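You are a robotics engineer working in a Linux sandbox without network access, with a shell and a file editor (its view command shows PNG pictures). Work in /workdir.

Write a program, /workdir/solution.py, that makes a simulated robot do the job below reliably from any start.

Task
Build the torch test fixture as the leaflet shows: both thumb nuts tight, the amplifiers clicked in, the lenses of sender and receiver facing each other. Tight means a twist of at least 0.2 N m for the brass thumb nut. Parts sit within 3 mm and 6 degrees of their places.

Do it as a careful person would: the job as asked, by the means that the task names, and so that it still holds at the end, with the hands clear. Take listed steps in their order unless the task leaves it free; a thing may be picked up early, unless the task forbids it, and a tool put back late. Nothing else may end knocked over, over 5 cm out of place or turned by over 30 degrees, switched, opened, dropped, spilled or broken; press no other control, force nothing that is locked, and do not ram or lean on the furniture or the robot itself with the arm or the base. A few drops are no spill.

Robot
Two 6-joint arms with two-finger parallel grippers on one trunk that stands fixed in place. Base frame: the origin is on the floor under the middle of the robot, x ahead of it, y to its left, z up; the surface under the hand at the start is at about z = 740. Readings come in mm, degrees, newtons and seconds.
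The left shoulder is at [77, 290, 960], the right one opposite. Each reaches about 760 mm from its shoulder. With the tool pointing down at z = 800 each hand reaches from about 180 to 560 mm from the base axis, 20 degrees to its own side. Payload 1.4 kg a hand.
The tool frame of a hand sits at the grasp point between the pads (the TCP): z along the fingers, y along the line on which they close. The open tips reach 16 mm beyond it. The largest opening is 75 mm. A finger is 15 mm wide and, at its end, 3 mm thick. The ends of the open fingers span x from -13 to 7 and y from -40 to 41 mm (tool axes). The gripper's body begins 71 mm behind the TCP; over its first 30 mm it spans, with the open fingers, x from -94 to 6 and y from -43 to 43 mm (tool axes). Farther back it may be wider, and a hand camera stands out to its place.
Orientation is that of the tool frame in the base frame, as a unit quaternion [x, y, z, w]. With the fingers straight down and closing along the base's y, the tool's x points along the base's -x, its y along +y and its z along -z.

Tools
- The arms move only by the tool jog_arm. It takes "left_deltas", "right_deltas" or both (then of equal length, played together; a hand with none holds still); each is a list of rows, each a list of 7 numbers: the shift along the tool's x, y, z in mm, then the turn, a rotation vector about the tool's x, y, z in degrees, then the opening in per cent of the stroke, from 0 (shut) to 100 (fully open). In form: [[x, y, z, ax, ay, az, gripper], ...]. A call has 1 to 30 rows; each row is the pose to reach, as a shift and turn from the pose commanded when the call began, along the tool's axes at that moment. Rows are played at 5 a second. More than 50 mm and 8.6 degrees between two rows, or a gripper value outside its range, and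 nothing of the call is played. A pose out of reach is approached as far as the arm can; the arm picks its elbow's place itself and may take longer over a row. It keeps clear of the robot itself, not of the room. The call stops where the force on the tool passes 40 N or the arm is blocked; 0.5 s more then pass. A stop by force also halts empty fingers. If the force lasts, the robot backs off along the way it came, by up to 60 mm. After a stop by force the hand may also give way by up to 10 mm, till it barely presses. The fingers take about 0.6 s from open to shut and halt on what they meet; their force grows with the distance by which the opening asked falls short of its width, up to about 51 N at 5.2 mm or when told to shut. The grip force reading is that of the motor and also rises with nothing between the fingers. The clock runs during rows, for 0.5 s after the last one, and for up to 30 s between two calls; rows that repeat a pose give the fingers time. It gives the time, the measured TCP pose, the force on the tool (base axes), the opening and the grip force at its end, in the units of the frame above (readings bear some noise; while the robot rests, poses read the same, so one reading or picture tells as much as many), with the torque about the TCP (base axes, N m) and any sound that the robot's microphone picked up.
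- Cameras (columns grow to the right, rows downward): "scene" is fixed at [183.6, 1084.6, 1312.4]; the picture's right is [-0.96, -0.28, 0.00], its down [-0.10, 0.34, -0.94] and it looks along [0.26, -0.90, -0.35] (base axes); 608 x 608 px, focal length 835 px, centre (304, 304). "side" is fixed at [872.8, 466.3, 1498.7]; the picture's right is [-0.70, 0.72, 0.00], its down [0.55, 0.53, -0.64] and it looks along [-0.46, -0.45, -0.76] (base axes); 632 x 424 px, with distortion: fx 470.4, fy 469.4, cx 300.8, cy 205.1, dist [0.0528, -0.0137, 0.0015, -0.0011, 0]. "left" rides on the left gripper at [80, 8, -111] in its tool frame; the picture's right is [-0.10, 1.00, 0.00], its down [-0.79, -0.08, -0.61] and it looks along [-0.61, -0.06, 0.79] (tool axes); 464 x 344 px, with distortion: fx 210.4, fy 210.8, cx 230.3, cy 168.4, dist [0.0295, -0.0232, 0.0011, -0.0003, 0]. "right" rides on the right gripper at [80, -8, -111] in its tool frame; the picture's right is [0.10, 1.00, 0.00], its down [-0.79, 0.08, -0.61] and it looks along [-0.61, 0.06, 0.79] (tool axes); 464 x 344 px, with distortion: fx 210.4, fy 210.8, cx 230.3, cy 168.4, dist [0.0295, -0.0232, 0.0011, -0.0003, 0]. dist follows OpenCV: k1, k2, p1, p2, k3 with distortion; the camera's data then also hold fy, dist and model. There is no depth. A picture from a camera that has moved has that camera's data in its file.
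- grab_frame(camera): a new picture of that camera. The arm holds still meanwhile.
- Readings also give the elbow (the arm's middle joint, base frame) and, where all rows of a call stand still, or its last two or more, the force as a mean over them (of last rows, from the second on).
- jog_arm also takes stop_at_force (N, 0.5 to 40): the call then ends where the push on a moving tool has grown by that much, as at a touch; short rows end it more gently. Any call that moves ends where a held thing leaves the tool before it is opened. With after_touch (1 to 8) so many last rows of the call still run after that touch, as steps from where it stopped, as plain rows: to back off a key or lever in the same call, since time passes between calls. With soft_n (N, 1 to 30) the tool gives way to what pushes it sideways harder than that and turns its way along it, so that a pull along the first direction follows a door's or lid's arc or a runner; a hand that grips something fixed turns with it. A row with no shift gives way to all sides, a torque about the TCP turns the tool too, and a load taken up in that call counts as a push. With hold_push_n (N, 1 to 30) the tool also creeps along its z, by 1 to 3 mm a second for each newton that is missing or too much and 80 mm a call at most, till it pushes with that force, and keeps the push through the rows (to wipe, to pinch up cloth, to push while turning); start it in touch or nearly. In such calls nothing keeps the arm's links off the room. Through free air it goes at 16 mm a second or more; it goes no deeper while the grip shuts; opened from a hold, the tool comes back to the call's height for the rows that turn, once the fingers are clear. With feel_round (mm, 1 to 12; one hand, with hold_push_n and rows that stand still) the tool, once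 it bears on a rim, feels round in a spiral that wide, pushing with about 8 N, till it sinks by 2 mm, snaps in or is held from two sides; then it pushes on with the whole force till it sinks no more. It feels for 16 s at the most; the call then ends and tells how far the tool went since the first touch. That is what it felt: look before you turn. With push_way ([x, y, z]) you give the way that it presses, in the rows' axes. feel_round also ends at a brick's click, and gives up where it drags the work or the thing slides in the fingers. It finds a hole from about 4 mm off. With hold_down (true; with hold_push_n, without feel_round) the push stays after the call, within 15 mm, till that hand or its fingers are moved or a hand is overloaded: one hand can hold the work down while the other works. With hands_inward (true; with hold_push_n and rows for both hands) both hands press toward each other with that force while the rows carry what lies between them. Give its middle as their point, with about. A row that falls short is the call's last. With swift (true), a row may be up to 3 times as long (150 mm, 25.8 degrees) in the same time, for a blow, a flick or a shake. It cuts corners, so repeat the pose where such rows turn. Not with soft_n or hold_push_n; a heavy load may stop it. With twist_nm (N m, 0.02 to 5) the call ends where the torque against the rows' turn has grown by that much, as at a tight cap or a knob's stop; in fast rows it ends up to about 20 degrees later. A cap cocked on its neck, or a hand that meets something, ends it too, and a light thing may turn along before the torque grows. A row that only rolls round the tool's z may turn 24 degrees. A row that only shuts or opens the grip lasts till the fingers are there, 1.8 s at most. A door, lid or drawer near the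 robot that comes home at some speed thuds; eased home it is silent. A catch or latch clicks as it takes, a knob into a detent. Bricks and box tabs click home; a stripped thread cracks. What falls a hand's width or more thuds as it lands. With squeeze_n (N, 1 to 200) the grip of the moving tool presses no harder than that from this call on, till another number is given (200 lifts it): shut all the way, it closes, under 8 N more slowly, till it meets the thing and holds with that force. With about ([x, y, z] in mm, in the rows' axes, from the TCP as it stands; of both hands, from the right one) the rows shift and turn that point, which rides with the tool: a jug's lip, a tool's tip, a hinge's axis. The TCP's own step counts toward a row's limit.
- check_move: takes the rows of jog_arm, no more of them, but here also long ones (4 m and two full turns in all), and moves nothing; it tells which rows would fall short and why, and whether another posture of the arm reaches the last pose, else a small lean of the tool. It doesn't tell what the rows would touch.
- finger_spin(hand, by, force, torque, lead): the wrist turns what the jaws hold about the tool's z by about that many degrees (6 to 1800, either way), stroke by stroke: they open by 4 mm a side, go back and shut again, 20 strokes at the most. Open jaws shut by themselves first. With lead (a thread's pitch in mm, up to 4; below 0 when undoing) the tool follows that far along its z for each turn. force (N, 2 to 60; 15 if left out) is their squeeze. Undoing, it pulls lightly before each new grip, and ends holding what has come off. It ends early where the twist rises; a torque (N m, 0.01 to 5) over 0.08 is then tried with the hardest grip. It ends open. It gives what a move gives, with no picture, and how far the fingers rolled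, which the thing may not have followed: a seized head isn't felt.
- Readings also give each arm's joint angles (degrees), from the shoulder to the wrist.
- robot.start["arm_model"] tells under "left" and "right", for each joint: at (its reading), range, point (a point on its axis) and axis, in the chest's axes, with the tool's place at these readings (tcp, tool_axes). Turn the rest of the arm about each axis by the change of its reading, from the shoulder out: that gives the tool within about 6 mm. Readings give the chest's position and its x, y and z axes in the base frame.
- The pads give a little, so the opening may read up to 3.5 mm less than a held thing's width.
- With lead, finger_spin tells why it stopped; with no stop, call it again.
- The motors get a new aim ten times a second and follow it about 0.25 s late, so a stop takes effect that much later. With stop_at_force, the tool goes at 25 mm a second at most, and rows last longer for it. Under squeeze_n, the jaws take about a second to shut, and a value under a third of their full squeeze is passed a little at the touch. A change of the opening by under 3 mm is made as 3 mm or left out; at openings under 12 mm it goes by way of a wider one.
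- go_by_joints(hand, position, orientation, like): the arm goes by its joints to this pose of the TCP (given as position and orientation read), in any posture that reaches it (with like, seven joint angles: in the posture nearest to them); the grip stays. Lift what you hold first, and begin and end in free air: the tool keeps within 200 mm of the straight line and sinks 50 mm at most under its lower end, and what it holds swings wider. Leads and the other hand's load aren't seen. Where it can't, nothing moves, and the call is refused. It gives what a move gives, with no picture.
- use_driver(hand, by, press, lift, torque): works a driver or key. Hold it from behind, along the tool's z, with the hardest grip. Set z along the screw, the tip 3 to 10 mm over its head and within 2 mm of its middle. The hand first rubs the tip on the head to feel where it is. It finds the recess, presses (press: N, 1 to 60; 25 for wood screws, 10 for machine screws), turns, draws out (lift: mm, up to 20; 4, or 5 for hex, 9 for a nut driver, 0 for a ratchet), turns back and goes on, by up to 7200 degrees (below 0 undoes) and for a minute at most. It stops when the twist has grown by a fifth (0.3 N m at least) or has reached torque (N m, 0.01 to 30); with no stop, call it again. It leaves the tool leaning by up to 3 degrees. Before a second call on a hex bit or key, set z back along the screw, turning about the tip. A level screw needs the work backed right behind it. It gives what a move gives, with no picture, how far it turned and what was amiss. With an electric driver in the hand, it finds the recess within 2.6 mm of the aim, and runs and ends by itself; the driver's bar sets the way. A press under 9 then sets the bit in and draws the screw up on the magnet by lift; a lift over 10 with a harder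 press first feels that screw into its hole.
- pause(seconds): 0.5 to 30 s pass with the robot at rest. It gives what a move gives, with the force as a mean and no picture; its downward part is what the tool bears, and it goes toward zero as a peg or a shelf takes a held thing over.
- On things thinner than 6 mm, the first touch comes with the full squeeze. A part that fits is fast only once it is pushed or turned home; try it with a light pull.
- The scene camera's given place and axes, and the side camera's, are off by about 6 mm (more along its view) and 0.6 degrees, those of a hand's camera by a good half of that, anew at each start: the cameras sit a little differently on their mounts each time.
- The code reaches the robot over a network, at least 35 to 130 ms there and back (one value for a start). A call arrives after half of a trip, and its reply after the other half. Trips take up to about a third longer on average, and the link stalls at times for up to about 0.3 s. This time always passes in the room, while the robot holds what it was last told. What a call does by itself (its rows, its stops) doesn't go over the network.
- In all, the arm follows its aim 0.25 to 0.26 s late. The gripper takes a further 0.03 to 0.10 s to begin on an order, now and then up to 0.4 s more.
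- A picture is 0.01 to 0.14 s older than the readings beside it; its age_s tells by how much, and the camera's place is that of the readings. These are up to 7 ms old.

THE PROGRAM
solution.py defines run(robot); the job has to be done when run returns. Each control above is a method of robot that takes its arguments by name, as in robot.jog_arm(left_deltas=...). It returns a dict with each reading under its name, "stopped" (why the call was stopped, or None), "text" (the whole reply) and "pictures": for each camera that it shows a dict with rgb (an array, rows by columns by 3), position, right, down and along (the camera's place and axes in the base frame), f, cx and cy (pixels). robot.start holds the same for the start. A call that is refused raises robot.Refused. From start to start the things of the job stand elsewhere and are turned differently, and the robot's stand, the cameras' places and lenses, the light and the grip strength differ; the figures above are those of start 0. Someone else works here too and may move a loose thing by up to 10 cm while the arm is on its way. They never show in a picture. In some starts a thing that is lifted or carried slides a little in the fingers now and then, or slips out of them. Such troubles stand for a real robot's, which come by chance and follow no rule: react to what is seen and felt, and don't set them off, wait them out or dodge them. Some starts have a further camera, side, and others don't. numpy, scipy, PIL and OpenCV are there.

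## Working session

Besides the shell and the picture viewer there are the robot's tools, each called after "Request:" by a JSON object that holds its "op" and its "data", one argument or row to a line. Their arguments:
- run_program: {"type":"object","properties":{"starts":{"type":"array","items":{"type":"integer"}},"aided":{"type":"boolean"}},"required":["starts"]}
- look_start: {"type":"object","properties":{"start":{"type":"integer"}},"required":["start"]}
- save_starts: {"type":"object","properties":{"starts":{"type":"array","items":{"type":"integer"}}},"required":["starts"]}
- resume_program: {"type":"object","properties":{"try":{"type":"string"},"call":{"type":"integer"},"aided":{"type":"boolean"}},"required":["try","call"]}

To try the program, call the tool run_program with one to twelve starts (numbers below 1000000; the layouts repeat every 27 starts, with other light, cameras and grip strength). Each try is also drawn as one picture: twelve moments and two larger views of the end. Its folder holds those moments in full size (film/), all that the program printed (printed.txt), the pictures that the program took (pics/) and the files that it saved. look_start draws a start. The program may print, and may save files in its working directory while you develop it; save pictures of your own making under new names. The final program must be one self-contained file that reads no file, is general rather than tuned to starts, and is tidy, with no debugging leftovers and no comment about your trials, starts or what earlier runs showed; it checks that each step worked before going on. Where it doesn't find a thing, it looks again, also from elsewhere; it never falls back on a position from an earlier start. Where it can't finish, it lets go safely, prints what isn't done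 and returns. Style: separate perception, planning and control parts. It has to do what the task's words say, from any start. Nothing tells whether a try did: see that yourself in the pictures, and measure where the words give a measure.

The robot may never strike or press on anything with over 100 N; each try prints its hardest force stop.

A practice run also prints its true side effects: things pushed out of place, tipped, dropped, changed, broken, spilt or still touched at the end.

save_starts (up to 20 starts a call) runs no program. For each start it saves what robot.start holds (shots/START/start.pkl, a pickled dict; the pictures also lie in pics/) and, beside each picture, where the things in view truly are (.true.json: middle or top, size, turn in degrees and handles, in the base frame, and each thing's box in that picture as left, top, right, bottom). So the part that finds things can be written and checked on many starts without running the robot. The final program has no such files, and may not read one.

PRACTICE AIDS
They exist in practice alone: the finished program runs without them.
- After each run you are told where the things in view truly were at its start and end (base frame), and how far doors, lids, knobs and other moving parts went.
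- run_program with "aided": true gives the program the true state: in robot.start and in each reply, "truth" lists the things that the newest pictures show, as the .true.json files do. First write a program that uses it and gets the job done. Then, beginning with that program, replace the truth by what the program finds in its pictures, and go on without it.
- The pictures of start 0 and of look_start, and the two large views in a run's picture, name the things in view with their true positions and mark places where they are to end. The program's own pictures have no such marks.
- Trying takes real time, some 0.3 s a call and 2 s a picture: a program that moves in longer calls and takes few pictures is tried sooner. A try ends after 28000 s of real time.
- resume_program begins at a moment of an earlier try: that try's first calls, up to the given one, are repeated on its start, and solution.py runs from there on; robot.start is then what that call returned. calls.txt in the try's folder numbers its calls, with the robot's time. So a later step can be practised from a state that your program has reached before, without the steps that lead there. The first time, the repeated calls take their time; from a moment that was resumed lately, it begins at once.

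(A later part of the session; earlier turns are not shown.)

```bash
cd /workdir; cat src/0_head.py src/a_geometry.py src/b_things.py
```

```text
"""Builds the torch test fixture with two arms."""
import collections
import contextlib
import copy
import functools
import itertools
from dataclasses import dataclass, field, replace

import cv2
import numpy as np
from scipy.spatial.transform import Rotation

# ----------------------------------------------------------------------------
# Geometry: poses, solids and rays (mm and degrees)
# ----------------------------------------------------------------------------
EX, EY, EZ = np.eye(3)


def unit(v):
    v = np.asarray(v, float)
    return v / np.maximum(np.linalg.norm(v, axis=-1, keepdims=True), 1e-12)


def turn(vector):
    """Rotation matrices of rotation vectors."""
    return Rotation.from_rotvec(np.array(vector, float), degrees=True).as_matrix()


def turn_vector(rotation):
    return Rotation.from_matrix(rotation).as_rotvec(degrees=True)


def about(axis, angle):
    """Rotation matrices about a coordinate axis (0, 1 or 2)."""
    angle = np.radians(angle)
    i, j = (axis + 1) % 3, (axis + 2) % 3
    r = np.zeros(np.shape(angle) + (3, 3))
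    r[..., axis, axis] = 1
    r[..., i, i] = r[..., j, j] = np.cos(angle)
    r[..., j, i] = np.sin(angle)
    r[..., i, j] = -np.sin(angle)
    return r


def pose(position=(0, 0, 0), rotation=np.eye(3)):
    position, rotation = np.asarray(position, float), np.asarray(rotation, float)
    t = np.zeros(np.broadcast_shapes(position.shape[:-1], rotation.shape[:-2]) + (4, 4))
    t[..., :3, :3], t[..., :3, 3], t[..., 3, 3] = rotation, position, 1
    return t


def inverse(t):
    back = np.swapaxes(t[..., :3, :3], -1, -2)
    return pose(-(back @ t[..., :3, 3:])[..., 0], back)


def apply(t, points):
    return np.asarray(points, float) @ np.swapaxes(t[..., :3, :3], -1, -2) + (
        t[:3, 3] if t.ndim == 2 else t[..., None, :3, 3])


def shifted(t, shift):
    return pose(t[..., :3, 3] + shift, t[..., :3, :3])


def nudged(t, twist):
    """A pose shifted by twist[:3] and turned about its own origin by twist[3:], in outer axes."""
    twist = np.asarray(twist, float)
    return pose(t[..., :3, 3] + twist[..., :3], turn(twist[..., 3:]) @ t[..., :3, :3])


def twist_between(a, b):
    rotation = b[..., :3, :3] @ np.swapaxes(a[..., :3, :3], -1, -2)
    return np.concatenate([b[..., :3, 3] - a[..., :3, 3], turn_vector(rotation)], -1)


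def carry_over(offset):
    """Takes a twist about one point to the same twist about a point that lies offset from it."""
    matrix = np.eye(6)
    matrix[:3, 3:] = np.radians(np.cross(np.eye(3), offset)).T
    return matrix


def doubt_of(shift, rotation, axes=np.eye(3)):
    """The covariance of a twist, from its deviations along and about the given axes."""
    both = np.kron(np.eye(2), axes) * np.r_[np.ones(3) * shift, np.ones(3) * rotation]
    return both @ both.T


def angle_between(a, b):
    return np.degrees(np.arccos(np.clip(np.sum(unit(a) * unit(b), -1), -1, 1)))


def swing(a, b):
    """The smallest rotation that takes direction a to direction b."""
    axis = np.cross(a, b)
    if np.linalg.norm(axis) < 1e-9:
        axis = np.cross(a, EX if abs(a[0]) < 0.9 else EY)
    return turn(unit(axis) * angle_between(a, b))


class Shape:
    """A union of boxes and cylinders, each of one material."""

    FIELDS = ("round", "axes", "centre", "half", "material")

    def __init__(self, *arrays):
        self.round, self.axes, self.centre, self.half, self.material = arrays

    def __len__(self):
        return len(self.round)

    def __add__(self, other):
        return Shape(*(np.concatenate([getattr(self, f), getattr(other, f)]) for f in self.FIELDS))

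    def __getitem__(self, which):
        return Shape(*(getattr(self, f)[which] for f in self.FIELDS))

    def at(self, t):
        return Shape(self.round, t[:3, :3] @ self.axes, apply(t, self.centre), self.half, self.material)

    def grown(self, margin):
        return Shape(self.round, self.axes, self.centre, self.half + margin, self.material)

    def cast(self, origin, rays):
        """Distance to, and index of, the first solid on each unit ray (inf and -1 for none)."""
        offset = self.centre - origin
        miss = np.sum(offset ** 2, 1) - (rays @ offset.T) ** 2
        ray, solid = np.nonzero(miss < np.sum(self.half ** 2, 1))
        o = -np.einsum("mi,mij->mj", offset, self.axes)[solid]
        d = np.einsum("ni,nij->nj", rays[ray], self.axes[solid])
        d[np.abs(d) < 1e-9] = 1e-9
        half = self.half[solid]
        near, far = (-np.sign(d) * half - o) / d, (np.sign(d) * half - o) / d
        a = d[:, 0] ** 2 + d[:, 1] ** 2
        b = (o[:, 0] * d[:, 0] + o[:, 1] * d[:, 1]) / a
        square = b ** 2 - (o[:, 0] ** 2 + o[:, 1] ** 2 - half[:, 0] ** 2) / a
        root, curved = np.sqrt(np.abs(square)), self.round[solid]
        enter = np.where(curved, np.maximum(-b - root, near[:, 2]), near.max(1))
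        leave = np.where(curved, np.minimum(-b + root, far[:, 2]), far.min(1))
        hits = np.flatnonzero((enter < leave) & (enter > 0) & (~curved | (square > 0)))
        hits = hits[np.argsort(-enter[hits])]
        depth, index = np.full(len(rays), np.inf), np.full(len(rays), -1)
        depth[ray[hits]], index[ray[hits]] = enter[hits], solid[hits]
        return depth, index

    def distance(self, points, limit=60.0):
        """Signed distance from each point to the shape, up to a limit."""
        flat = np.ascontiguousarray(points.reshape(-1, 3).T, np.float32)
        best = np.full(flat.shape[1], limit, np.float32)
        reach = np.einsum("nij,nj->ni", np.abs(self.axes), self.half) + limit
        low, high = np.float32(self.centre - reach), np.float32(self.centre + reach)
        for i in np.flatnonzero(np.all((low < flat.max(1, initial=-1e9)) & (high > flat.min(1, initial=1e9)), 1)):
            near = np.flatnonzero(np.all((flat > low[i, :, None]) & (flat < high[i, :, None]), 0))
            out = np.abs(self.axes[i].T @ (flat[:, near] - self.centre[i, :, None]))
            if self.round[i]:
                out[0], out[1] = np.sqrt(out[0] ** 2 + out[1] ** 2), -1e3
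            out -= self.half[i, :, None]
            gap = np.sqrt(np.sum(np.maximum(out, 0) ** 2, 0)) + np.minimum(out.max(0), 0)
            best[near] = np.minimum(best[near], gap)
        return best.reshape(points.shape[:-1])

    def lowest(self):
        upward = np.abs(self.axes[:, 2]) * self.half
        drop = np.where(self.round, np.hypot(upward[:, 0], upward[:, 1]) + upward[:, 2], upward.sum(1))
        return np.min(self.centre[:, 2] - drop)

    def skin(self, rings=3):
        """Points on rings round each solid."""
        angle = np.radians(np.arange(0, 360, 45))
        circle = np.c_[np.cos(angle), np.sin(angle)]
        points = []
        for curved, axes, centre, half in zip(self.round, self.axes, self.centre, self.half):
            grid = np.array(list(itertools.product(*(np.linspace(-1, 1, 3 + int(h / 16) // 2 * 2) for h in half[:2]))))
            ring = circle if curved else grid[np.abs(grid).max(1) == 1]
            local = [np.c_[ring, np.full(len(ring), z)] for z in np.linspace(-1, 1, rings)]
            points.append(np.concatenate(local) * half @ axes.T + centre)
        return np.concatenate(points)

    def outline(self, eye, spacing, creases=False):
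        """Points, tangents and solid indices along all that could be an edge when seen from eye.

        The spacing is an angle in radians; creases are the edges between two faces that both show."""
        points, tangents, owners = [], [], []
        for i, (curved, axes, centre, half) in enumerate(zip(self.round, self.axes, self.centre, self.half)):
            local_eye = (eye - centre) @ axes
            step = spacing * max(np.linalg.norm(local_eye), 100.0)
            p, t = (rim_lines if curved else box_lines)(half, local_eye, step, np.logical_or if creases else np.logical_xor)
            points.append(p @ axes.T + centre)
            tangents.append(t @ axes.T)
            owners.append(np.full(len(p), i))
        return np.concatenate(points), np.concatenate(tangents), np.concatenate(owners)


def spread(half_length, step):
    count = int(2 * half_length / step + 0.4)
    return (np.arange(count) - (count - 1) / 2) * (2 * half_length / (count + 0.6))


def box_lines(half, eye, step, is_edge):
    points, tangents = [np.zeros((0, 3))], [np.zeros((0, 3))]
    for axis in range(3):
        i, j = (axis + 1) % 3, (axis + 2) % 3
        along = spread(half[axis], step)
        for a, b in ((1, 1), (1, -1), (-1, 1), (-1, -1)):
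            if is_edge(a * eye[i] > half[i], b * eye[j] > half[j]):
                p = np.empty((len(along), 3))
                p[:, axis], p[:, i], p[:, j] = along, a * half[i], b * half[j]
                points.append(p)
                tangents.append(np.tile(np.eye(3)[axis], (len(p), 1)))
    return np.concatenate(points), np.concatenate(tangents)


def rim_lines(half, eye, step, is_edge):
    radius, height = half[0], half[2]
    angle = np.linspace(0, 2 * np.pi, max(int(2 * np.pi * radius / step), 6), endpoint=False)
    out = np.c_[np.cos(angle), np.sin(angle), 0 * angle]
    facing = out @ eye > radius
    points, tangents = [], []
    for end in (1, -1):
        rim = out[is_edge(facing, end * eye[2] > height)]
        points.append(rim * radius + EZ * end * height)
        tangents.append(np.c_[-rim[:, 1], rim[:, 0], rim[:, 2]])
    away = np.hypot(eye[0], eye[1])
    for side in (1, -1) if away > radius * 1.05 else ():
        a = np.arctan2(eye[1], eye[0]) + side * np.arccos(radius / away)
        along = spread(height, step)
        points.append(np.outer(along, EZ) + [radius * np.cos(a), radius * np.sin(a), 0])
        tangents.append(np.tile(EZ, (len(along), 1)))
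    return np.concatenate(points), np.concatenate(tangents)


def solid(curved, centre, half, material, axes=np.eye(3)):
    return Shape(np.array([curved]), np.array([axes], float), np.array([centre], float),
                 np.array([half], float), np.array([MATERIAL[material]]))


def box(x, y, length, width, low, high, material):
    return solid(False, (x, y, (low + high) / 2), (length / 2, width / 2, (high - low) / 2), material)


def cylinder(x, y, diameter, low, high, material):
    return solid(True, (x, y, (low + high) / 2), (diameter / 2, diameter / 2, (high - low) / 2), material)


def frame(x, y, length, width, wall, low, high, material):
    """Four walls round an opening of the given length and width."""
    return union([box(x + s * (length + wall) / 2, y, wall, width + 2 * wall, low, high, material) for s in (1, -1)]
                 + [box(x, y + s * (width + wall) / 2, length + 2 * wall, wall, low, high, material) for s in (1, -1)])


def union(shapes):
    return functools.reduce(Shape.__add__, shapes)
# ----------------------------------------------------------------------------
# The things of the job, in the fixture's frame: origin under the middle of the base, x away from the robot
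# ----------------------------------------------------------------------------
COLOURS = dict(room=(0, 0, 0), table=(190, 190, 165), mat=(105, 105, 110), cradle=(105, 105, 110),
               base=(155, 160, 160), black=(45, 45, 45), plate=(60, 60, 60), hole=(20, 20, 20), steel=(170, 170, 170),
               red=(180, 55, 45), brass=(150, 115, 30), orange=(215, 115, 45), green=(60, 135, 70),
               yellow=(200, 200, 85), blue=(45, 70, 125), white=(215, 215, 210), glass=(165, 170, 180),
               bore=(100, 100, 100), paper=(215, 215, 205), cloth=(0, 0, 0))
MATERIAL = {name: i for i, name in enumerate(COLOURS)}
VIVID = ("red", "brass", "orange", "green", "yellow", "blue")


def expected_step(inner, outer):
    """The colour step at an edge between two materials: weights for a signed step, or one for a step of any sign."""
    step = np.subtract(COLOURS[inner], COLOURS[outer], dtype=float)
    if inner == outer or {inner, outer} & {"cloth"}:
        return np.zeros(4)
    if inner == "bore":
        return np.array([-0.58, -0.58, -0.58, 0])
    if inner in VIVID or outer in VIVID:
        return np.r_[unit(step - step.mean()) * 1.2, 0]
    if inner == "glass":
        return np.r_[[-1.2, -0.6, 1.8] if outer == "table" else [0.5, 0.5, 0.5], 0]
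    if {inner, outer} & {"steel", "white"}:
        return np.array([0, 0, 0, 0.58])
    return np.r_[unit(step) * 0.58 * (np.linalg.norm(step) > 20 and outer != "room"), 0]


CONTRAST = np.array([[expected_step(inner, outer) for outer in COLOURS] for inner in COLOURS])
TABLE_TOP, MAT_TOP, BASE_TOP = 740.0, 748.0, 762.0
SOCKETS = ((-32.8, -100.3), (33.3, -100.3))
SLOTS = ((-41.8, 15.0), (-41.8, 85.0))
SHORT_STUDS, LONG_STUDS = ((-1.0, -35.0), (33.0, 115.0)), ((-1.0, 115.0), (33.0, -35.0))
SOCKET_TOP, SLOT_TOP, SHORT_STUD_TOP, LONG_STUD_TOP = 776.1, 768.0, 793.0, 805.0
TABLE = box(150, 105, 800, 1590, 700, TABLE_TOP, "table")
WALL = box(0, -740, 1600, 100, 700, 1600, "room")
CLOTHS = union([box(x, y, length, width, TABLE_TOP, top, "cloth") for x, y, length, width, top in (
    (230, 465, 300, 240, 752), (240, 480, 260, 220, 786), (-75, 465, 220, 250, 750), (-85, 485, 170, 230, 810),
    (-15, -475, 110, 250, 746), (-15, -505, 350, 210, 760), (-15, -520, 350, 190, 815))])
ROBOT_STAND = union([box(60, 0, 200, 860, 795, 855, "room"), cylinder(0, 0, 32, 855, 1600, "room")]  # in the base frame
                    + [cylinder(60, y, width, 855, top, "room") for y in (-300, 300)
                       for width, top in ((130, 880), (84, 1005))])
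LEAFLET_WIDTH, LEAFLET_HEIGHT, LEAFLET_LEAN = 420.0, 300.0, 31.0
MAT = box(-60, 0, 279.8, 579.8, TABLE_TOP, MAT_TOP, "mat")
CRADLES = union([box(39, y, 25, 25, MAT_TOP, 755, "cradle") for y in (-253, -199)]
                + [box(-150, y, 74, 10, MAT_TOP, 760, "cradle") for y in (-55, 55)])
BASE = union(
    [box(0, 0, 111.9, 269.9, MAT_TOP, BASE_TOP - 0.1, "cradle"), box(0, 0, 112, 270, BASE_TOP - 0.1, BASE_TOP, "base")]
    + [frame(x, y, 19, 19, 4, BASE_TOP, SOCKET_TOP, "black") for x, y in SOCKETS]
    + [frame(x, y, 15, 41, 3, BASE_TOP, SLOT_TOP, "black") for x, y in SLOTS])
STUDS = union([cylinder(x, y, 6, BASE_TOP, SHORT_STUD_TOP, "steel") for x, y in SHORT_STUDS]
              + [cylinder(x, y, 6, BASE_TOP, LONG_STUD_TOP, "steel") for x, y in LONG_STUDS])
PLATE_ON_CRADLES = pose((-150, 0, 764))

PAD_CENTRE = np.array([-1.0, 0.0, 7.0])
PAD_DEPTHS, LAST_RESORT = {2.0: 0.0, 7.0: 0.04, 10.0: 0.12, 12.5: 0.3}, 1.0


def pinches(axes, width, centres, penalty=0.0, angles=range(0, 360, 5), depths=PAD_DEPTHS):
    """Rows of (tool pose, width, penalty) for closing along an axis of a part, with the fingers from all sides."""
    rows = []
    for axis, (centre, off_centre), angle, depth in itertools.product(axes, centres.items(), angles, depths):
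        down = -EZ if abs(axis[2]) < 0.5 else EX
        rotation = np.c_[np.cross(axis, down), axis, down] @ about(1, angle)
        rows.append((pose(centre - rotation @ (-1, 0, depth), rotation), width, penalty + off_centre + depths[depth]))
    return rows


def heights(*levels):
    """Points on a part's axis to pinch at, the first being the best."""
    return {(0, 0, z): 0.06 * i for i, z in enumerate(levels)}


def flips(level):
    """The poses that put a part end for end: about its middle, and about that of its thickest stretch."""
    return pose([(0, 0, 0), (0, 0, 2 * level)], about(1, 180))


def turns(count, end_for_end=False):
    """The poses that leave a part looking the same."""
    spun = pose(rotation=about(2, np.arange(count) * 360 / count))
    return np.concatenate([spun, spun @ pose(rotation=about(1, 180))]) if end_for_end else spun


class Kind:
    """A sort of part, about its middle and with z up as built in.

    Symmetries are the turns that change nothing, look-alikes those that change little, downs the ways it can rest."""

    def __init__(self, name, colour, weight, shape, symmetries, look_alikes, downs, grasps):
        self.name, self.colour, self.weight, self.shape = name, colour, weight, shape
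        self.symmetries, self.is_round = symmetries, len(symmetries) >= 24
        self.look_alikes = look_alikes[np.trace(look_alikes, axis1=1, axis2=2) < 3.9]
        self.rests = [swing(np.array(down, float), -EZ) for down in downs]
        self.grasps, self.widths, self.penalties = map(np.array, zip(*grasps))
        self.bottom, self.skin = shape.lowest(), shape.skin()
        self.radius = np.linalg.norm(self.skin, axis=1).max()
        self.patch = shape.centre[shape.material == MATERIAL[colour]][0]

    def offset(self, a, b):
        """The shift from one pose to another, and the turn in degrees that symmetry leaves between them."""
        if self.is_round:
            angle = angle_between(a[:3, 2], (b @ self.symmetries)[:, :3, 2])
        else:
            angle = np.linalg.norm(twist_between(a, b @ self.symmetries)[:, 3:], axis=1)
        return b[:3, 3] - a[:3, 3], angle.min()


def sensor(name, colour):
    lens, on_lens = solid(True, (15.3, 0, 6.3), (4.3, 4.3, 3), "black", about(1, 90)), (0.93, 0, -0.36)
    shape = box(0, 0, 24.6, 24.6, -13, 13, colour) + lens + box(0, 0, 19, 19, -13.02, -12, "bore")
    return Kind(name, colour, 0.15, shape, turns(1), pose(rotation=Rotation.create_group("O").as_matrix()),
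                (-EZ, EZ, -EX, EY, -EY, on_lens), pinches((EY, -EY), 24.6, heights(2))
                + pinches((EZ, -EZ), 26, heights(0), 0.2) + pinches((EX, -EX), 30.6, {(3, 0, 6): 0}, 0.4))


def end_to_end(length):
    """Pinches along a round or square part's axis, which serve to fetch it out of a tight corner."""
    return pinches((EZ, -EZ), length, heights(0), LAST_RESORT, range(0, 90, 5))


BUFFER = Kind("buffer", "red", 0.05, cylinder(0, 0, 16, -10, 10, "red") + cylinder(0, 0, 7, -10.02, 10.02, "hole"),
              turns(24, True), turns(1), (-EZ, EX), pinches([EY], 16, heights(2, 5, -1)) + end_to_end(20))
PLATE = Kind("nest plate", "plate", 1.3, union(
    [box(0, 0, 56, 176, -4, 4, "plate"), cylinder(0, 28, 34.6, 3, 4.02, "hole"), cylinder(0, -28, 28.6, 3, 4.02, "hole")]
    + [cylinder(x, y, 7.1, 3, 4.02, "hole") for x in (-17, 17) for y in (-75, 75)]), turns(1), turns(2), [-EZ],
    pinches((EX, -EX), 56, {(0, y, 0): abs(y) / 100 for y in (0, 15, -15, 30, -30)}, 0, range(-45, 46, 5),
            {4.0: 0, 8.0: 0.05})
    + pinches((EY, -EY), 24.4, {(0, -1.5, 0): 0}, LAST_RESORT, range(-40, 41, 5), {9.0: 0}))
NUT = Kind("brass thumb nut", "brass", 0.55, cylinder(0, 0, 26, -3, 9, "brass") + cylinder(0, 0, 16, -9, -3, "brass")
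           + cylinder(0, 0, 6, -9.02, 9.02, "hole"), turns(24), flips(3), (-EZ, EZ, EX),
           pinches([EY], 26, heights(3.5, 0.5)) + end_to_end(18))
AMPLIFIER = Kind("fibre amplifier", "yellow", 0.2, box(0, 0, 14, 40, -13.5, 13.5, "yellow"), turns(2), turns(1, True),
                 (-EZ, EZ, EX), pinches([EY], 40, heights(4, 0)) + pinches([EX], 14, heights(5), 0.1)
                 + pinches((EZ, -EZ), 27, heights(0), LAST_RESORT))
NEST = Kind("head nest", "blue", 0.3, cylinder(0, 0, 50, -3, 14, "blue") + cylinder(0, 0, 27.5, -14, -3, "blue"),
            turns(24), flips(5.5), (-EZ, EZ, EX), pinches([EY], 50, heights(6)))
HOLDER = Kind("barrel holder", "white", 0.5, cylinder(0, 0, 42, -24, 36, "white")
              + cylinder(0, 0, 33.4, -36, -24, "white") + cylinder(0, 0, 34, -19, 36.02, "bore"),
              turns(24), flips(6), (-EZ, EZ, EX), pinches([EY], 42, heights(8, 22, -6))
              + pinches([EY], 42, heights(-16, 30), LAST_RESORT) + pinches([EY], 33.4, heights(-32), LAST_RESORT))
GAUGE = Kind("setting gauge", "green", 1.8, cylinder(0, 0, 32.8, -46, 24, "steel") + cylinder(0, 0, 22.4, 24, 46, "green"),
             turns(24), turns(1), (-EZ, EX),
             pinches([EY], 22.4, heights(38.5), 0.1, range(-65, 66, 5), {7.0: 0, 10.0: 0.1})
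             + pinches([EY], 32.8, heights(-5, 12)))
POST = Kind("acrylic post", "glass", 0.25, box(0, 0, 17.8, 17.8, -33, 33, "glass"), turns(4, True), turns(1), (-EZ, EX),
            pinches([EY], 17.8, heights(10, 22, 0)) + end_to_end(66))
SENDER, RECEIVER = SENSORS = sensor("beam sender", "orange"), sensor("beam receiver", "green")
STOCK = {PLATE: 1, NEST: 1, SENDER: 1, RECEIVER: 1, AMPLIFIER: 2, NUT: 2, BUFFER: 4, GAUGE: 1, HOLDER: 1, POST: 2}


@dataclass(eq=False)
class Seat:
    """A place of the leaflet: travel is the way from first touch to home, host the seat of the part it rests in.

    The hand should lean no more than steepest there, and a part that goes farther aside than stray has missed."""
    kind: Kind
    centre: tuple
    travel: float
    host: object = None
    yaw: float = 0.0
    steepest: float = 60.0
    stray: float = 7.0

    @property
    def pose(self):
        return pose(self.centre, about(2, self.yaw))


def leaflet_steps():
    buffers = [Seat(BUFFER, (x, y, 772), top - BASE_TOP) for top, studs in
               ((SHORT_STUD_TOP, SHORT_STUDS), (LONG_STUD_TOP, LONG_STUDS)) for x, y in studs]
    plate = Seat(PLATE, (16, 40, 786), 23)
    holder = Seat(HOLDER, (16, 68, 814), 12, plate)
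    posts = [Seat(POST, (x, y, 795), 14) for x, y in SOCKETS]
    return (buffers + [plate] + [Seat(NUT, (x, y, 799), 15) for x, y in LONG_STUDS]
            + [Seat(AMPLIFIER, (x, y, 775.5), 6, steepest=38) for x, y in SLOTS]
            + [Seat(NEST, (16, 12, 792.5), 11.5, plate), holder, Seat(GAUGE, (16, 68, 841), 55, holder, stray=16)]
            + posts[::-1]
            + [Seat(RECEIVER, (*SOCKETS[1], 828), 13, posts[1], 180), Seat(SENDER, (*SOCKETS[0], 828), 13, posts[0])])
```

```bash
cd /workdir; cat src/d_vision.py src/e_find.py
```

```text
# ----------------------------------------------------------------------------
# Perception: pictures and the edges of known solids in them
# ----------------------------------------------------------------------------
SWELL, CREASE_CONTRAST = 0.35, np.array([0, 0, 0, 0.58])


class View:
    """A picture with its lens and the camera's pose (x right, y down, z along)."""

    def __init__(self, picture, balance=np.ones(3)):
        self.raw = np.asarray(picture["rgb"])[..., :3]
        self.height, self.width = self.raw.shape[:2]
        self.focal = np.array([picture["f"], picture.get("fy", picture["f"])], float)
        self.middle = np.array([picture["cx"], picture["cy"]], float)
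        self.lens = np.array(picture.get("dist", np.zeros(5)), float)
        self.given = pose(picture["position"], Rotation.from_matrix(
            np.stack([picture["right"], picture["down"], picture["along"]], 1)).as_matrix())
        self.pose, self.doubt, self.located = self.given, doubt_of(0.01, 0.01), False
        self.camera, self.posture = None, None
        self.free = np.ones((self.height, self.width), np.uint8)
        self.set_balance(balance)

    def set_balance(self, balance):
        self.balance = balance.astype(np.float32)
        self.light = cv2.GaussianBlur((self.raw * self.balance / 128) ** 2.2, (0, 0), 0.5)

    def image(self, blur):
        return cv2.GaussianBlur(self.raw * self.balance, (0, 0), blur)

    def taken_as_exact(self):
        exact = copy.copy(self)
        exact.doubt = doubt_of(0.005, 0.002)
        return exact

    @property
    def eye(self):
        return self.pose[:3, 3]

    def depth(self, points):
        return (points - self.eye) @ self.pose[:3, 2]

    def project(self, points):
        local = (np.asarray(points, float) - self.eye) @ self.pose[:3, :3]
        depth = np.maximum(local[..., 2], 1e-3)
        x, y = np.clip(local[..., 0] / depth, -9, 9), np.clip(local[..., 1] / depth, -9, 9)
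        k1, k2, p1, p2, k3 = self.lens
        r2 = np.minimum(x * x + y * y, 2.2)
        radial = 1 + r2 * (k1 + r2 * (k2 + r2 * k3))
        bent = np.stack([x * radial + 2 * p1 * x * y + p2 * (r2 + 2 * x * x),
                         y * radial + 2 * p2 * x * y + p1 * (r2 + 2 * y * y)], -1)
        return bent * self.focal + self.middle

    def rays(self, pixels):
        matrix = np.array([[self.focal[0], 0, self.middle[0]], [0, self.focal[1], self.middle[1]], [0, 0, 1]])
        flat = cv2.undistortPoints(np.asarray(pixels, float).reshape(-1, 1, 2), matrix, self.lens)[:, 0]
        return unit(np.c_[flat, np.ones(len(flat))]) @ self.pose[:3, :3].T

    def on_level(self, pixels, height):
        rays = self.rays(pixels)
        return self.eye + rays * ((height - self.eye[2]) / np.minimum(rays[:, 2], -1e-3))[:, None]

    def shows(self, pixels, border=2):
        """Whether pixels lie in the picture and clear of the camera's own gripper."""
        u, v = np.round(pixels[..., 0]).astype(int), np.round(pixels[..., 1]).astype(int)
        inside = (u >= border) & (v >= border) & (u < self.width - border) & (v < self.height - border)
        return inside & (self.free[np.clip(v, 0, self.height - 1), np.clip(u, 0, self.width - 1)] > 0)

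    @staticmethod
    def sample(pixels, image):
        flat = pixels.reshape(-1, 2).astype(np.float32)
        padded = np.zeros((len(flat) // 1024 + 1, 1024, 2), np.float32)
        padded.reshape(-1, 2)[:len(flat)] = flat
        values = cv2.remap(image, padded, None, cv2.INTER_LINEAR, borderMode=cv2.BORDER_REPLICATE)
        return values.reshape((-1,) + image.shape[2:])[:len(flat)].reshape(pixels.shape[:-1] + image.shape[2:])


@dataclass
class Edges:
    """Points on a shape's outline, with the colour step that each should show in the picture."""
    points: np.ndarray
    across: np.ndarray
    contrast: np.ndarray
    found: np.ndarray = None
    weight: np.ndarray = None

    def __len__(self):
        return len(self.points)

    def moved(self, t):
        return replace(self, points=apply(t, self.points), across=self.across @ t[:3, :3].T)


def visible_edges(view, shape, others=None, spacing=3.0, creases=False):
    """The edges of shape that the view shows, given the other solids round it."""
    scene = shape if others is None else shape + others
    points, tangents, owner = shape.outline(view.eye, spacing / view.focal[0], creases)
    keep = view.shows(view.project(points)) & (view.depth(points) > 30)
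    points, tangents, owner = points[keep], tangents[keep], owner[keep]
    rays, distance = unit(points - view.eye), np.linalg.norm(points - view.eye, axis=1)
    side = unit(np.cross(rays, tangents))
    step = side * 0.35 / view.focal[0]
    depth, index = scene.cast(view.eye, unit(np.r_[rays - step, rays + step]))
    depth, index = depth.reshape(2, -1), index.reshape(2, -1)
    slack = 1.0 + distance * 0.01
    own = (index == owner) & (np.abs(depth - distance) < 4 * slack)
    flip = own[1] & ~own[0]
    side[flip] *= -1
    beyond_index, beyond_depth = np.where(flip, index[0], index[1]), np.where(flip, depth[0], depth[1])
    inner = shape.material[owner]
    outer = np.where(beyond_index >= 0, scene.material[beyond_index], MATERIAL["room"])
    keep = (own[0] != own[1]) & (beyond_depth > distance - slack) & (CONTRAST[inner, outer].any(1))
    contrast = np.where(keep[:, None], CONTRAST[inner, outer], CREASE_CONTRAST)
    keep |= creases & own[0] & own[1] & (shape.half[owner, 2] > 1)
    return Edges(points[keep], side[keep], contrast[keep])


def edge_normals(view, edges):
    """The edges' pixels, their outward normals there, and the pixel shift along these per mm in space."""
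    pixels = view.project(edges.points)
    local = view.project(edges.points[:, None] + np.eye(3) * 0.1) - pixels[:, None]
    tangent = np.einsum("nij,ni->nj", local, np.cross(edges.across, unit(edges.points - view.eye)))
    normal = unit(tangent[:, ::-1] * [1, -1])
    normal *= np.sign(np.einsum("nij,ni,nj->n", local, edges.across, normal))[:, None]
    return pixels, normal, np.einsum("nij,nj->ni", local, normal) * 10


def edge_profiles(view, edges, pixels, normal, reach):
    """How strongly the expected colour step shows at each half pixel along the normals; 1 is a clear edge."""
    offsets = np.arange(-reach - 1, reach + 1.01, 0.5)
    line = pixels[:, None] + normal[:, None] * offsets[:, None]
    sideways = (normal[:, ::-1] * [1, -1])[:, None]
    colours = sum(view.sample(line + s * sideways, view.light) for s in (-1, 0, 1)) / 3
    step = colours[:, :-3] - colours[:, 3:]
    slope = np.where(edges.contrast[:, 3:] > 0, np.linalg.norm(step, axis=2) * edges.contrast[:, 3:],
                     np.einsum("nkc,nc->nk", step, edges.contrast[:, :3]))
    level = colours.mean((1, 2))[:, None] + 0.1
    clear = view.shows(line, 0)
    return (offsets[:-3] + offsets[3:]) / 2, slope / level / 0.26 * (clear[:, :-3] & clear[:, 3:])


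def peaks_of(slope):
    inner = slope[:, 1:-1]
    return inner * ((inner >= slope[:, :-2]) & (inner > slope[:, 2:]) & (np.minimum(slope[:, :-2], slope[:, 2:]) > 0))


def match_edges(view, edges, reach):
    """Look for each edge within reach pixels of where it should be."""
    pixels, normal, _ = edge_normals(view, edges)
    offsets, slope = edge_profiles(view, edges, pixels, normal, reach)
    strength = peaks_of(slope)
    best = np.argmax(np.sqrt(strength) * np.exp(-0.5 * (offsets[1:-1] / reach) ** 2), 1)
    rows = np.arange(len(edges))
    before, top, after = (slope[rows, best + k] for k in range(3))
    fine = 0.25 * (after - before) / np.maximum(2 * top - before - after, 1e-6)
    edges.found = pixels + normal * (offsets[best + 1] + np.clip(fine, -0.25, 0.25))[:, None]
    edges.weight = np.clip((strength[rows, best] - 0.15) / 0.85, 0, 1)
    return edges


def edge_jacobian(edges, gradient, centre):
    return np.c_[gradient, np.radians(np.cross(edges.points - centre, gradient))]


def edge_equations(view, edges, centre, scale):
    """Normal equations for the twist (mm, degrees about centre) that takes the edges to where they were found.

    Blur and shadow make an outline look a little fat or thin all round, which is allowed for."""
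    pixels, normal, gradient = edge_normals(view, edges)
    error = np.sum((edges.found - pixels) * normal, 1)
    weight = edges.weight / (1 + (error / scale) ** 2) ** 2
    columns = np.c_[edge_jacobian(edges, gradient, centre), error]
    swelling = weight @ columns
    products = columns.T * weight @ columns - np.outer(swelling, swelling) / (weight.sum() + (scale / SWELL) ** 2)
    return products[:6, :6] / scale ** 2, products[:6, 6] / scale ** 2, weight


@dataclass
class Fit:
    """A pose found in pictures, what the edges tell about it, and how many of those expected were seen."""
    pose: np.ndarray
    information: np.ndarray
    seen: float
    expected: int

    @property
    def share(self):
        return self.seen / (self.expected + 5)

    @property
    def merit(self):
        return self.seen - 0.25 * self.expected


def align(views, shape, guess, doubt, others=None, reaches=(6, 4, 2.5, 1.5), start=None, spacing=3.0, creases=False):
    """Move a shape from its guessed pose until its edges lie on those in the views.

    Each view may be off by its own doubt, so each gets a slack of its own."""
    current, trust = guess if start is None else start, np.linalg.inv(doubt)
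    slack = np.zeros((len(views), 6))
    levers = [carry_over(guess[:3, 3] - view.eye) for view in views]
    give = [lever @ view.doubt @ lever.T for lever, view in zip(levers, views)]
    for reach in reaches:
        places = [nudged(current, s) for s in slack]
        edges = [visible_edges(view, shape.at(place), others, spacing, creases) for view, place in zip(views, places)]
        matched = [match_edges(view, e, reach).moved(inverse(place)) for view, e, place in zip(views, edges, places)]
        for _ in range(2):
            terms, seen = [], 0.0
            for view, edges, s, g in zip(views, matched, slack, give):
                place = nudged(current, s)
                matrix, vector, weight = edge_equations(view, edges.moved(place), place[:3, 3], 0.45 + 0.33 * reach)
                softened = np.linalg.inv(np.eye(6) + matrix @ g)
                terms.append((softened @ matrix, softened @ (vector + matrix @ s)))
                seen += weight.sum()
            information = sum(matrix for matrix, _ in terms)
            step = np.linalg.solve(information + trust,
                                   sum(vector for _, vector in terms) - trust @ twist_between(guess, current))
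            slack = np.array([g @ (vector - matrix @ step) for g, (matrix, vector) in zip(give, terms)])
            current = nudged(current, step)
    return Fit(current, information, seen, sum(map(len, matched)))


def search(view, shape, guess, doubt, others, reach, keep=3):
    """A few promising poses to start from, for a shape that may lie up to reach pixels off."""
    edges = visible_edges(view, shape.at(guess), others, 7.0)
    if len(edges) < 10:
        return [guess]
    pixels, normal, gradient = edge_normals(view, edges)
    offsets, slope = edge_profiles(view, edges, pixels, normal, reach)
    strength = np.clip(peaks_of(slope), 0, 1).astype(np.float32)
    jacobian, root = edge_jacobian(edges, gradient, guess[:3, 3]), np.linalg.cholesky(doubt)
    random, rows = np.random.default_rng(0), np.arange(len(edges))
    best = np.zeros((1, 6))
    for scatter, blur, count in ((1.2, 3.0, 3000), (0.3, 1.8, 1200), (0.12, 1.0, 1200)):
        smooth = cv2.GaussianBlur(strength, (0, 1), 2 * blur) * 5 * blur
        draws = best[np.arange(count) % len(best)] + scatter * random.normal(size=(count, 6))
        columns = np.round((draws @ root.T @ jacobian.T - offsets[1]) * 2).astype(int)
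        inside = (columns >= 0) & (columns < smooth.shape[1])
        score = np.sum(np.minimum(smooth, 1)[rows, columns * inside] * inside, 1) - 0.5 * np.sum(draws ** 2, 1)
        best = draws[np.argsort(-score)[:24]]
    return [nudged(guess, root @ draw) for draw in best[::len(best) // keep]]


def locate_camera(view, landmarks, others, doubt):
    """Where the camera stands, from the landmarks in its picture; the fit's pose is the camera's."""
    origin = pose(view.eye)
    shape, exact = landmarks.at(inverse(origin)), view.taken_as_exact()
    blur = view.focal[0] * (np.sqrt(np.trace(doubt[:3, :3])) / 250 + np.radians(np.sqrt(np.trace(doubt[3:, 3:]))))
    starts = search(exact, shape, origin, doubt, others, min(int(2.2 * blur), 45)) if blur > 3.5 else [origin]
    fit = max((align([exact], shape, origin, doubt, others, (5, 3, 1.5), start, 4.0) for start in starts),
              key=lambda f: f.seen)
    return replace(fit, pose=origin @ inverse(fit.pose) @ view.pose)


def silhouette(view, centres, radii, margin):
    """The pixels that the hull of some balls covers, grown by a margin in mm."""
    angle = np.radians(np.arange(0, 360, 45))
    ring = np.c_[np.cos(angle), np.sin(angle)] @ view.pose[:3, :2].T
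    points = (centres[:, None] + ring * (radii + margin)[:, None, None]).reshape(-1, 3)
    pixels = view.project(points[view.depth(points) > 25])
    mask = np.zeros((view.height, view.width), np.uint8)
    if len(pixels) > 2:
        cv2.fillConvexPoly(mask, cv2.convexHull(np.round(pixels * 16).astype(np.int32)), 255, cv2.LINE_AA, 4)
    return mask


def mat_balance(view, scene):
    """The gains that make the mat a neutral grey in this camera, or None if too little of it shows."""
    pixels = np.mgrid[4:view.width:8, 4:view.height:8].reshape(2, -1).T.astype(float)
    index = scene.cast(view.eye, view.rays(pixels))[1]
    on_mat = pixels[(index >= 0) & (scene.material[index] == MATERIAL["mat"]) & view.shows(pixels)]
    return 110 / np.median(view.sample(on_mat, view.raw), 0) if len(on_mat) > 60 else None


TIP_BLUR = np.array([0.3, 0.0, 2.4])  # the thin, rounded tips look this much shorter than they are


def find_mount(views, mount, opening):
    """Where a hand's camera truly sits in the tool's frame, from the fingertips that all its pictures show."""
    view = copy.copy(views[0])
    view.pose = mount
    backdrop = np.percentile([v.raw.mean(2) for v in views], 70, axis=0).astype(np.float32)
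    slopes, shifts = [], []
    for side in (1, -1):
        balls = (FINGERTIP[:, :3] + opening / 2 * EY) * (1, side, 1)
        apex = balls[3]
        u, v = np.round(view.project(apex)).astype(int)
        template = 255 - silhouette(view, balls, FINGERTIP[:, 3], 0.3)[v - 8:v + 20, u - 12:u + 12].astype(np.float32)
        match = cv2.matchTemplate(backdrop[v - 24:v + 36, u - 28:u + 28], template, cv2.TM_CCOEFF_NORMED)
        _, quality, _, best = cv2.minMaxLoc(cv2.resize(match, None, fx=8, fy=8, interpolation=cv2.INTER_CUBIC))
        if quality < 0.6:
            return None
        shifts.append((np.array(best) + 0.5) / 8 - 16.5)
        slopes.append((view.project(apex - np.eye(3)) - view.project(apex)).T)
< truncated lines 294-351 >
...op, alike) | (like < 0) & ~np.isin(backdrop, FLOORS) | (view.free == 0)
    return np.where(mute, 0, like).astype(np.float32)


def sharpest(views, point, count):
    """The views that show a point largest."""
    showing = [view for view in views if view.shows(view.project(point), 6) and view.depth(point) > 40]
    return sorted(showing, key=lambda view: np.linalg.norm(point - view.eye) / view.focal[0])[:count]


def ground_near(scene, centre, reach):
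    """A function that gives the height of the known things under points within reach of a centre."""
    firm = scene[~np.isin(scene.material, [MATERIAL[name] for name in ("room", "paper", "cloth")])]
    steps = np.arange(-reach, reach + 2, 2.0)
    rays = unit(np.stack(np.meshgrid(steps, steps, [-1e5], indexing="ij"), -1).reshape(-1, 3))
    heights = TABLE_TOP + np.maximum(1e5 + firm.cast(np.r_[centre[:2], TABLE_TOP + 1e5], rays)[0] * rays[:, 2], 0)

    def height(points):
        cells = np.clip(np.round((points[..., :2] - centre[:2] + reach) / 2), 0, len(steps) - 1).astype(int)
        return heights[cells[..., 0] * len(steps) + cells[..., 1]]
    return height


def dropped(kind, poses, height):
    """The poses raised or lowered until the part touches what is under it."""
    points = apply(poses, kind.shape.skin(5) * 0.97)
    rise = np.max(height(points) - points[..., 2], -1) + 0.03 * np.max(poses[:, None, 2, 3] - points[..., 2], -1)
    return shifted(poses, np.outer(rise, EZ))


def label_contrast(views, place):
    """How much better an amplifier's two lines of print match the hands' views as it stands than upside down."""
    grid = np.mgrid[7:8, -18:18.1:1, -10:10.1:1][:, 0].transpose(1, 2, 0)
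    ink = sum((np.abs(grid[..., 1]) < half) & (np.abs(grid[..., 2] - z) < 2.3) for half, z in ((15.5, 6), (9, -1.8)))
    pattern = ink - ink[:, ::-1] - (ink - ink[:, ::-1]).mean(0)
    total = 0.0
    for view in views:
        facing = unit(apply(inverse(place), view.eye))[0]
        pixels = view.project(apply(place, grid * (np.sign(facing), 1, 1)))
        if view.camera in HANDS and abs(facing) > 0.35 and view.shows(pixels).all():
            brightness = np.log(view.sample(pixels, view.light).mean(2) + 1e-3) / 2.2
            total -= np.clip(np.sum(pattern * brightness) / np.sum(pattern ** 2), -0.1, 0.1)
    return total


def pixels_round(view, shape):
    """A grid of pixels over a shape's picture, and the area that each stands for."""
    corners = view.project(shape.skin())
    pixels = np.stack(np.meshgrid(*np.linspace(corners.min(0), corners.max(0), 40).T), -1).reshape(-1, 2)
    return pixels, np.prod(np.ptp(corners, axis=0)) / len(pixels)


def lens_gaps(views, kind, places, others):
    """For each pose of a sensor, by how many pixels the views favour a gap in its colour where the lens would be."""
    gaps, body, lens = np.zeros(len(places)), kind.shape[:1], kind.shape[1:2].grown(-0.5)
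    for view in views:
        pixels, area = pixels_round(view, body.at(places[0]))
        rays, like = view.rays(pixels), view.sample(pixels, tint(view, kind.colour)) * view.shows(pixels)
        before = np.isfinite(body.grown(-1.5).at(places[0]).cast(view.eye, rays)[0])
        behind = (body.at(places[0]) + others).cast(view.eye, rays)[0]
        gaps -= [area * like[before & (lens.at(place).cast(view.eye, rays)[0] < behind)].sum() for place in places]
    return gaps


def righted(kind, place):
    """The level pose nearest to a given one."""
    axis, steepest = place[:3, 2], place[:3, np.argmax(np.abs(place[2, :3]))]
    lying = kind.is_round and abs(axis[2]) < 0.7
    righting = swing(axis, axis * (1, 1, 0)) if lying else swing(steepest * np.sign(steepest[2]), EZ)
    return pose(place[:3, 3], righting @ place[:3, :3])


def levelled(kind, place, scene):
    """The pose near a given one in which a part rests level on flat ground; None if there is none."""
    level = righted(kind, place)
    ground = ground_near(scene, place[:3, 3], kind.radius + 4)(apply(level, np.r_[[np.zeros(3)], 0.85 * kind.skin]))
    rise, lean = ground.max() - kind.shape.at(level).lowest(), np.linalg.norm(twist_between(place, level))
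    return shifted(level, rise * EZ) if ground[0] > ground.max() - 0.5 and abs(rise) < 8 and lean < 12 else None


def resting_fit(kind, views, place, others, seated=False):
    """A fit near a pose: level on the ground or in a seat, unless the views clearly show the part leaning."""
    free = align(views, kind.shape, place, doubt_of(2, 5), others, (4, 2.5, 1.5))
    level = righted(kind, place) if seated else levelled(kind, place, others)
    if level is None:
        return free
    doubt = doubt_of((1, 1, 2.5) if seated else (2, 2, 0.1), (0.1, 0.1, 5))
    flat = align(views, kind.shape, level, doubt, others, (4, 2.5, 1.5))
    return flat if flat.merit > free.merit - 0.12 * free.seen - 3 else free


def marks(kind, views, places, others, seated):
    """The merit that each pose gains from an amplifier's print or a sensor's lens."""
    if kind is AMPLIFIER and not seated:
        return 200 * np.array([label_contrast(views, place) for place in places])
    return 0.2 * lens_gaps(views, kind, places, others) if kind in SENSORS else np.zeros(len(places))


def best_look_alike(kind, views, place, others, favour=0.0, seated=False):
    """The best fit among a favoured pose and those that are easily mistaken for it, and its lead over the next."""
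    rivals = place @ kind.look_alikes
    if kind in SENSORS:
        merits = [align(views, kind.shape, rival, doubt_of(0.5, 1), others, [1.5]).merit for rival in rivals]
        rivals = rivals[np.argsort(merits + marks(kind, views, rivals, others, seated))[-3:]]
    fits = [resting_fit(kind, views, p, others, seated) for p in [place, *rivals]]
    merits = np.array([fit.merit + marks(kind, views, [fit.pose], others, seated)[0] for fit in fits])
    merits[0] += favour
    best = fits[np.argmax(merits)]
    differing = [merit for merit, fit in zip(merits, fits) if kind.offset(best.pose, fit.pose)[1] > 30]
    return best, merits.max() - max(differing, default=-np.inf)


@dataclass
class Sighting:
    """A fit, the views it rests on, how convincing it is, and its lead over poses that look alike."""
    fit: Fit
    views: list
    belief: float
    lead: float


class Finder:
    """Searches views for a kind of part among the things that are known."""

    def __init__(self, views, scene, kind):
        self.views, self.scene, self.kind = views, scene, kind
        self.materials = [kind.colour] + ["steel"] * (kind is GAUGE)
        self.leaflet, self.maps, self.ranges = scene[scene.material == MATERIAL["paper"]], {}, {}
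        for view in views:
            backdrop, self.ranges[view] = backdrop_of(view, scene)
            self.maps.update({(view, name): likeness(view, backdrop, name) for name in self.materials})

    def sees(self, view, points, pixels):
        """Whether points are in a view and not behind a known thing."""
        unhidden = np.linalg.norm(points - view.eye, axis=-1) < view.sample(pixels, self.ranges[view]) + 15
        return view.shows(pixels) & (view.depth(points) > 40) & unhidden

    def support(self, views, material, points):
        """How well the views agree that there is a material at each point."""
        votes = np.array([view.sample(pixels, self.maps[view, material]) * self.sees(view, points, pixels)
                          for view, pixels in ((view, view.project(points)) for view in views)])
        return votes.sum(0) / (np.abs(votes).sum(0) + 0.7)

    def proposals(self, area, count):
        """The likeliest places in an area, from patches of the part's colour that stand out from their surroundings."""
        levels = [749.0, 757.0, 768.0, 782.0, 800.0] + [830.0] * (self.kind is GAUGE)
        grid = np.stack(np.meshgrid(np.arange(*area[:, 0], 4.0), np.arange(*area[:, 1], 4.0), levels, indexing="ij"), -1)
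        support = np.where(self.leaflet.distance(grid) < 4, -1, self.support(self.views, self.kind.colour, grid))
        size = np.median(self.kind.shape.half[self.kind.shape.material == MATERIAL[self.kind.colour]][0]) / 4
        merit = cv2.GaussianBlur(support, (0, 0), 0.45 * size)
        merit -= 0.6 * cv2.morphologyEx(merit + 1, cv2.MORPH_OPEN, np.ones((int(4 * size) + 7,) * 2))
        points = []
        while len(points) < count and merit.max() > -0.25:
            points.append(grid[np.unravel_index(np.argmax(merit), merit.shape)])
            merit[np.linalg.norm((grid - points[-1])[..., :2], axis=-1) < 0.6 * self.kind.radius + 8] = -np.inf
        return points

    def colour_score(self, views, poses):
        """How well each pose puts the part's surface on its colour, and the air round it off that colour."""
        scores = []
        for material in self.materials:
            solids = self.kind.shape[self.kind.shape.material == MATERIAL[material]]
            inside, outside = (self.support(views, material, apply(poses, solids.grown(by).skin())) for by in (-1.5, 5))
            scores.append(inside.mean(1) - 0.3 * np.maximum(outside, 0).mean(1))
        return np.average(scores, 0, [1, 0.5][:len(scores)])

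    def colour_share(self, views, place):
        """How much of the part's picture at a pose has its colour, less how much of the air round it has."""
        shape, sums = self.kind.shape.at(place), np.full(4, 1e-6)
        for view in views:
            pixels, area = pixels_round(view, shape.grown(6))
            (_, core), (_, body), (_, rim), (distance, halo) = (
                shape.grown(by).cast(view.eye, view.rays(pixels)) for by in (-1, 0, 1.5, 5))
            shown = view.shows(pixels) & (distance < view.sample(pixels, self.ranges[view]) + 8)
            for material in self.materials:
                like, coloured = view.sample(pixels, self.maps[view, material]), shape.material == MATERIAL[material]
                inside, outside = like[shown & (core >= 0) & coloured[body]], like[shown & (rim < 0) & coloured[halo]]
                weight = np.sqrt(area * len(pixels) / max(len(inside), 1))
                sums += weight * np.array([inside.sum(), np.sum(np.abs(inside) + 0.15), outside.clip(0).sum(), len(outside)])
        return sums[0] / sums[1] - 0.6 * sums[2] / (sums[3] + 0.01)

    def belief(self, views, fit):
        """How convincing a fit is; 1 is good. Clear edges make up for colours that are lost in the shade."""
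        return fit.share + max(self.colour_share(views, fit.pose), 2 * fit.share - 0.35)

    def rough_poses(self, views, point):
        """For each way that the part can rest, the pose near a point that best matches the colours."""
        kind, random = self.kind, np.random.default_rng(0)
        height = ground_near(self.scene, point, 1.6 * kind.radius + 16)
        found = []
        leaning = [about(1, 55)] * (kind in (GAUGE, POST, HOLDER) and bool(self.leaflet.distance(point) < 35))
        for rest in kind.rests[:1] if kind in SENSORS else kind.rests + leaning:
            best = np.zeros((1, 5))
            for count, scatter in ((420, (*[2 + 0.2 * kind.radius] * 2, 9, 9, 200)), (200, (2.5, 2.5, 6, 6, 10)),
                                   (200, (1.3, 1.3, 4, 4, 5))):
                draws = best[np.arange(count) % len(best)] + scatter * random.normal(size=(count, 5))
                draws[::2, 2:4] = 0
                rotations = turn(draws[:, 2:] * (1, 1, 0)) @ about(2, draws[:, 4]) @ rest
                poses = dropped(kind, pose(point + draws[:, :3] * (1, 1, 0) - rotations @ kind.patch, rotations), height)
                scores = self.colour_score(views, poses) - 0.00017 * kind.radius * np.linalg.norm(draws[:, 2:4], axis=1)
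                best = draws[np.argsort(-scores)[:10]]
            found.append((scores.max(), poses[np.argmax(scores)]))
        top = max(score for score, _ in found)
        return [place for score, place in found if score > max(top - 0.25, 0)]

    def examine(self, point):
        """The best sighting of the part near a point; None if there is nothing like it."""
        views = sharpest([view for view in self.views if self.sees(view, point, view.project(point))], point, 6)
        fits = [align(views, self.kind.shape, place, doubt_of(3, 120 / self.kind.radius), self.scene, (6, 4, 2.5, 1.5))
                for place in (self.rough_poses(views, point) if views else [])]
        return self.examine_pose(views, max(fits, key=lambda fit: fit.merit).pose) if fits else None

    def examine_pose(self, views, place):
        fit, lead = best_look_alike(self.kind, views, place, self.scene)
        return Sighting(fit, views, self.belief(views, fit), lead)

    def search(self, area):
        """Sightings of the part in an area, the most convincing first."""
        sightings = []
        if self.kind is PLATE:
            sightings.append(self.examine_pose(sharpest(self.views, PLATE_ON_CRADLES[:3, 3], 6), PLATE_ON_CRADLES))
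        for point in [] if sightings and sightings[0].fit.share > 0.5 else self.proposals(area, 5):
            sightings += filter(None, [self.examine(point)])
            if sightings and sightings[-1].belief > 1.2:
                break
        return sorted(sightings, key=lambda sighting: -sighting.belief)


def leaflet_pose(x, yaw):
    return pose((x, 0, TABLE_TOP), about(2, yaw) @ about(1, LEAFLET_LEAN))


def find_leaflet(views):
    """The leaflet behind the mat, as the leaning plane on which the views show the same print."""
    def agreement(place, step):
        across = np.arange(-400, 401, step)
        grid = apply(place, np.stack(np.meshgrid([0], across, np.arange(15, 200, step)), -1).reshape(-1, 3))
        details = []
        for view, grey in zip(views, greys):
            pixels = view.project(grid).reshape(len(across), -1, 2)
            facing = unit(view.eye - grid) @ place[:3, 0] < -0.3
            shown = np.uint8(view.shows(pixels) & (facing & (view.depth(grid) > 60)).reshape(len(across), -1))
            patch = view.sample(pixels, grey)
            detail = np.clip(cv2.GaussianBlur(patch, (0, 0), 0.8) - cv2.GaussianBlur(patch, (0, 0), 2.5), -0.08, 0.08)
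            details.append(detail * cv2.erode(shown, np.ones((5, 5))))
        columns = np.sum(np.sum(details, 0) ** 2 - np.sum(np.square(details), 0), 1) * step ** 2
        return across, columns

    greys = [np.log(view.image(1.3).mean(2) + 5) for view in views]
    best = np.array([180.0, 0.0])
    for step, xs, yaws in ((8.0, range(-80, 81, 8), range(-20, 21, 4)), (4.0, range(-9, 10, 3), range(-3, 4))):
        best = max(best + list(itertools.product(xs, yaws)), key=lambda c: agreement(leaflet_pose(*c), step)[1].sum())
    across, columns = agreement(leaflet_pose(*best), 4.0)
    printed = np.convolve(np.minimum(columns, 0.3 * np.percentile(columns, 85)), np.ones(int(LEAFLET_WIDTH / 4) - 10), "same")
    middle = np.mean(across[printed > 0.97 * printed.max()])
    return box(78, middle, 160, LEAFLET_WIDTH + 20, 0, LEAFLET_HEIGHT, "paper").at(leaflet_pose(*best))
```

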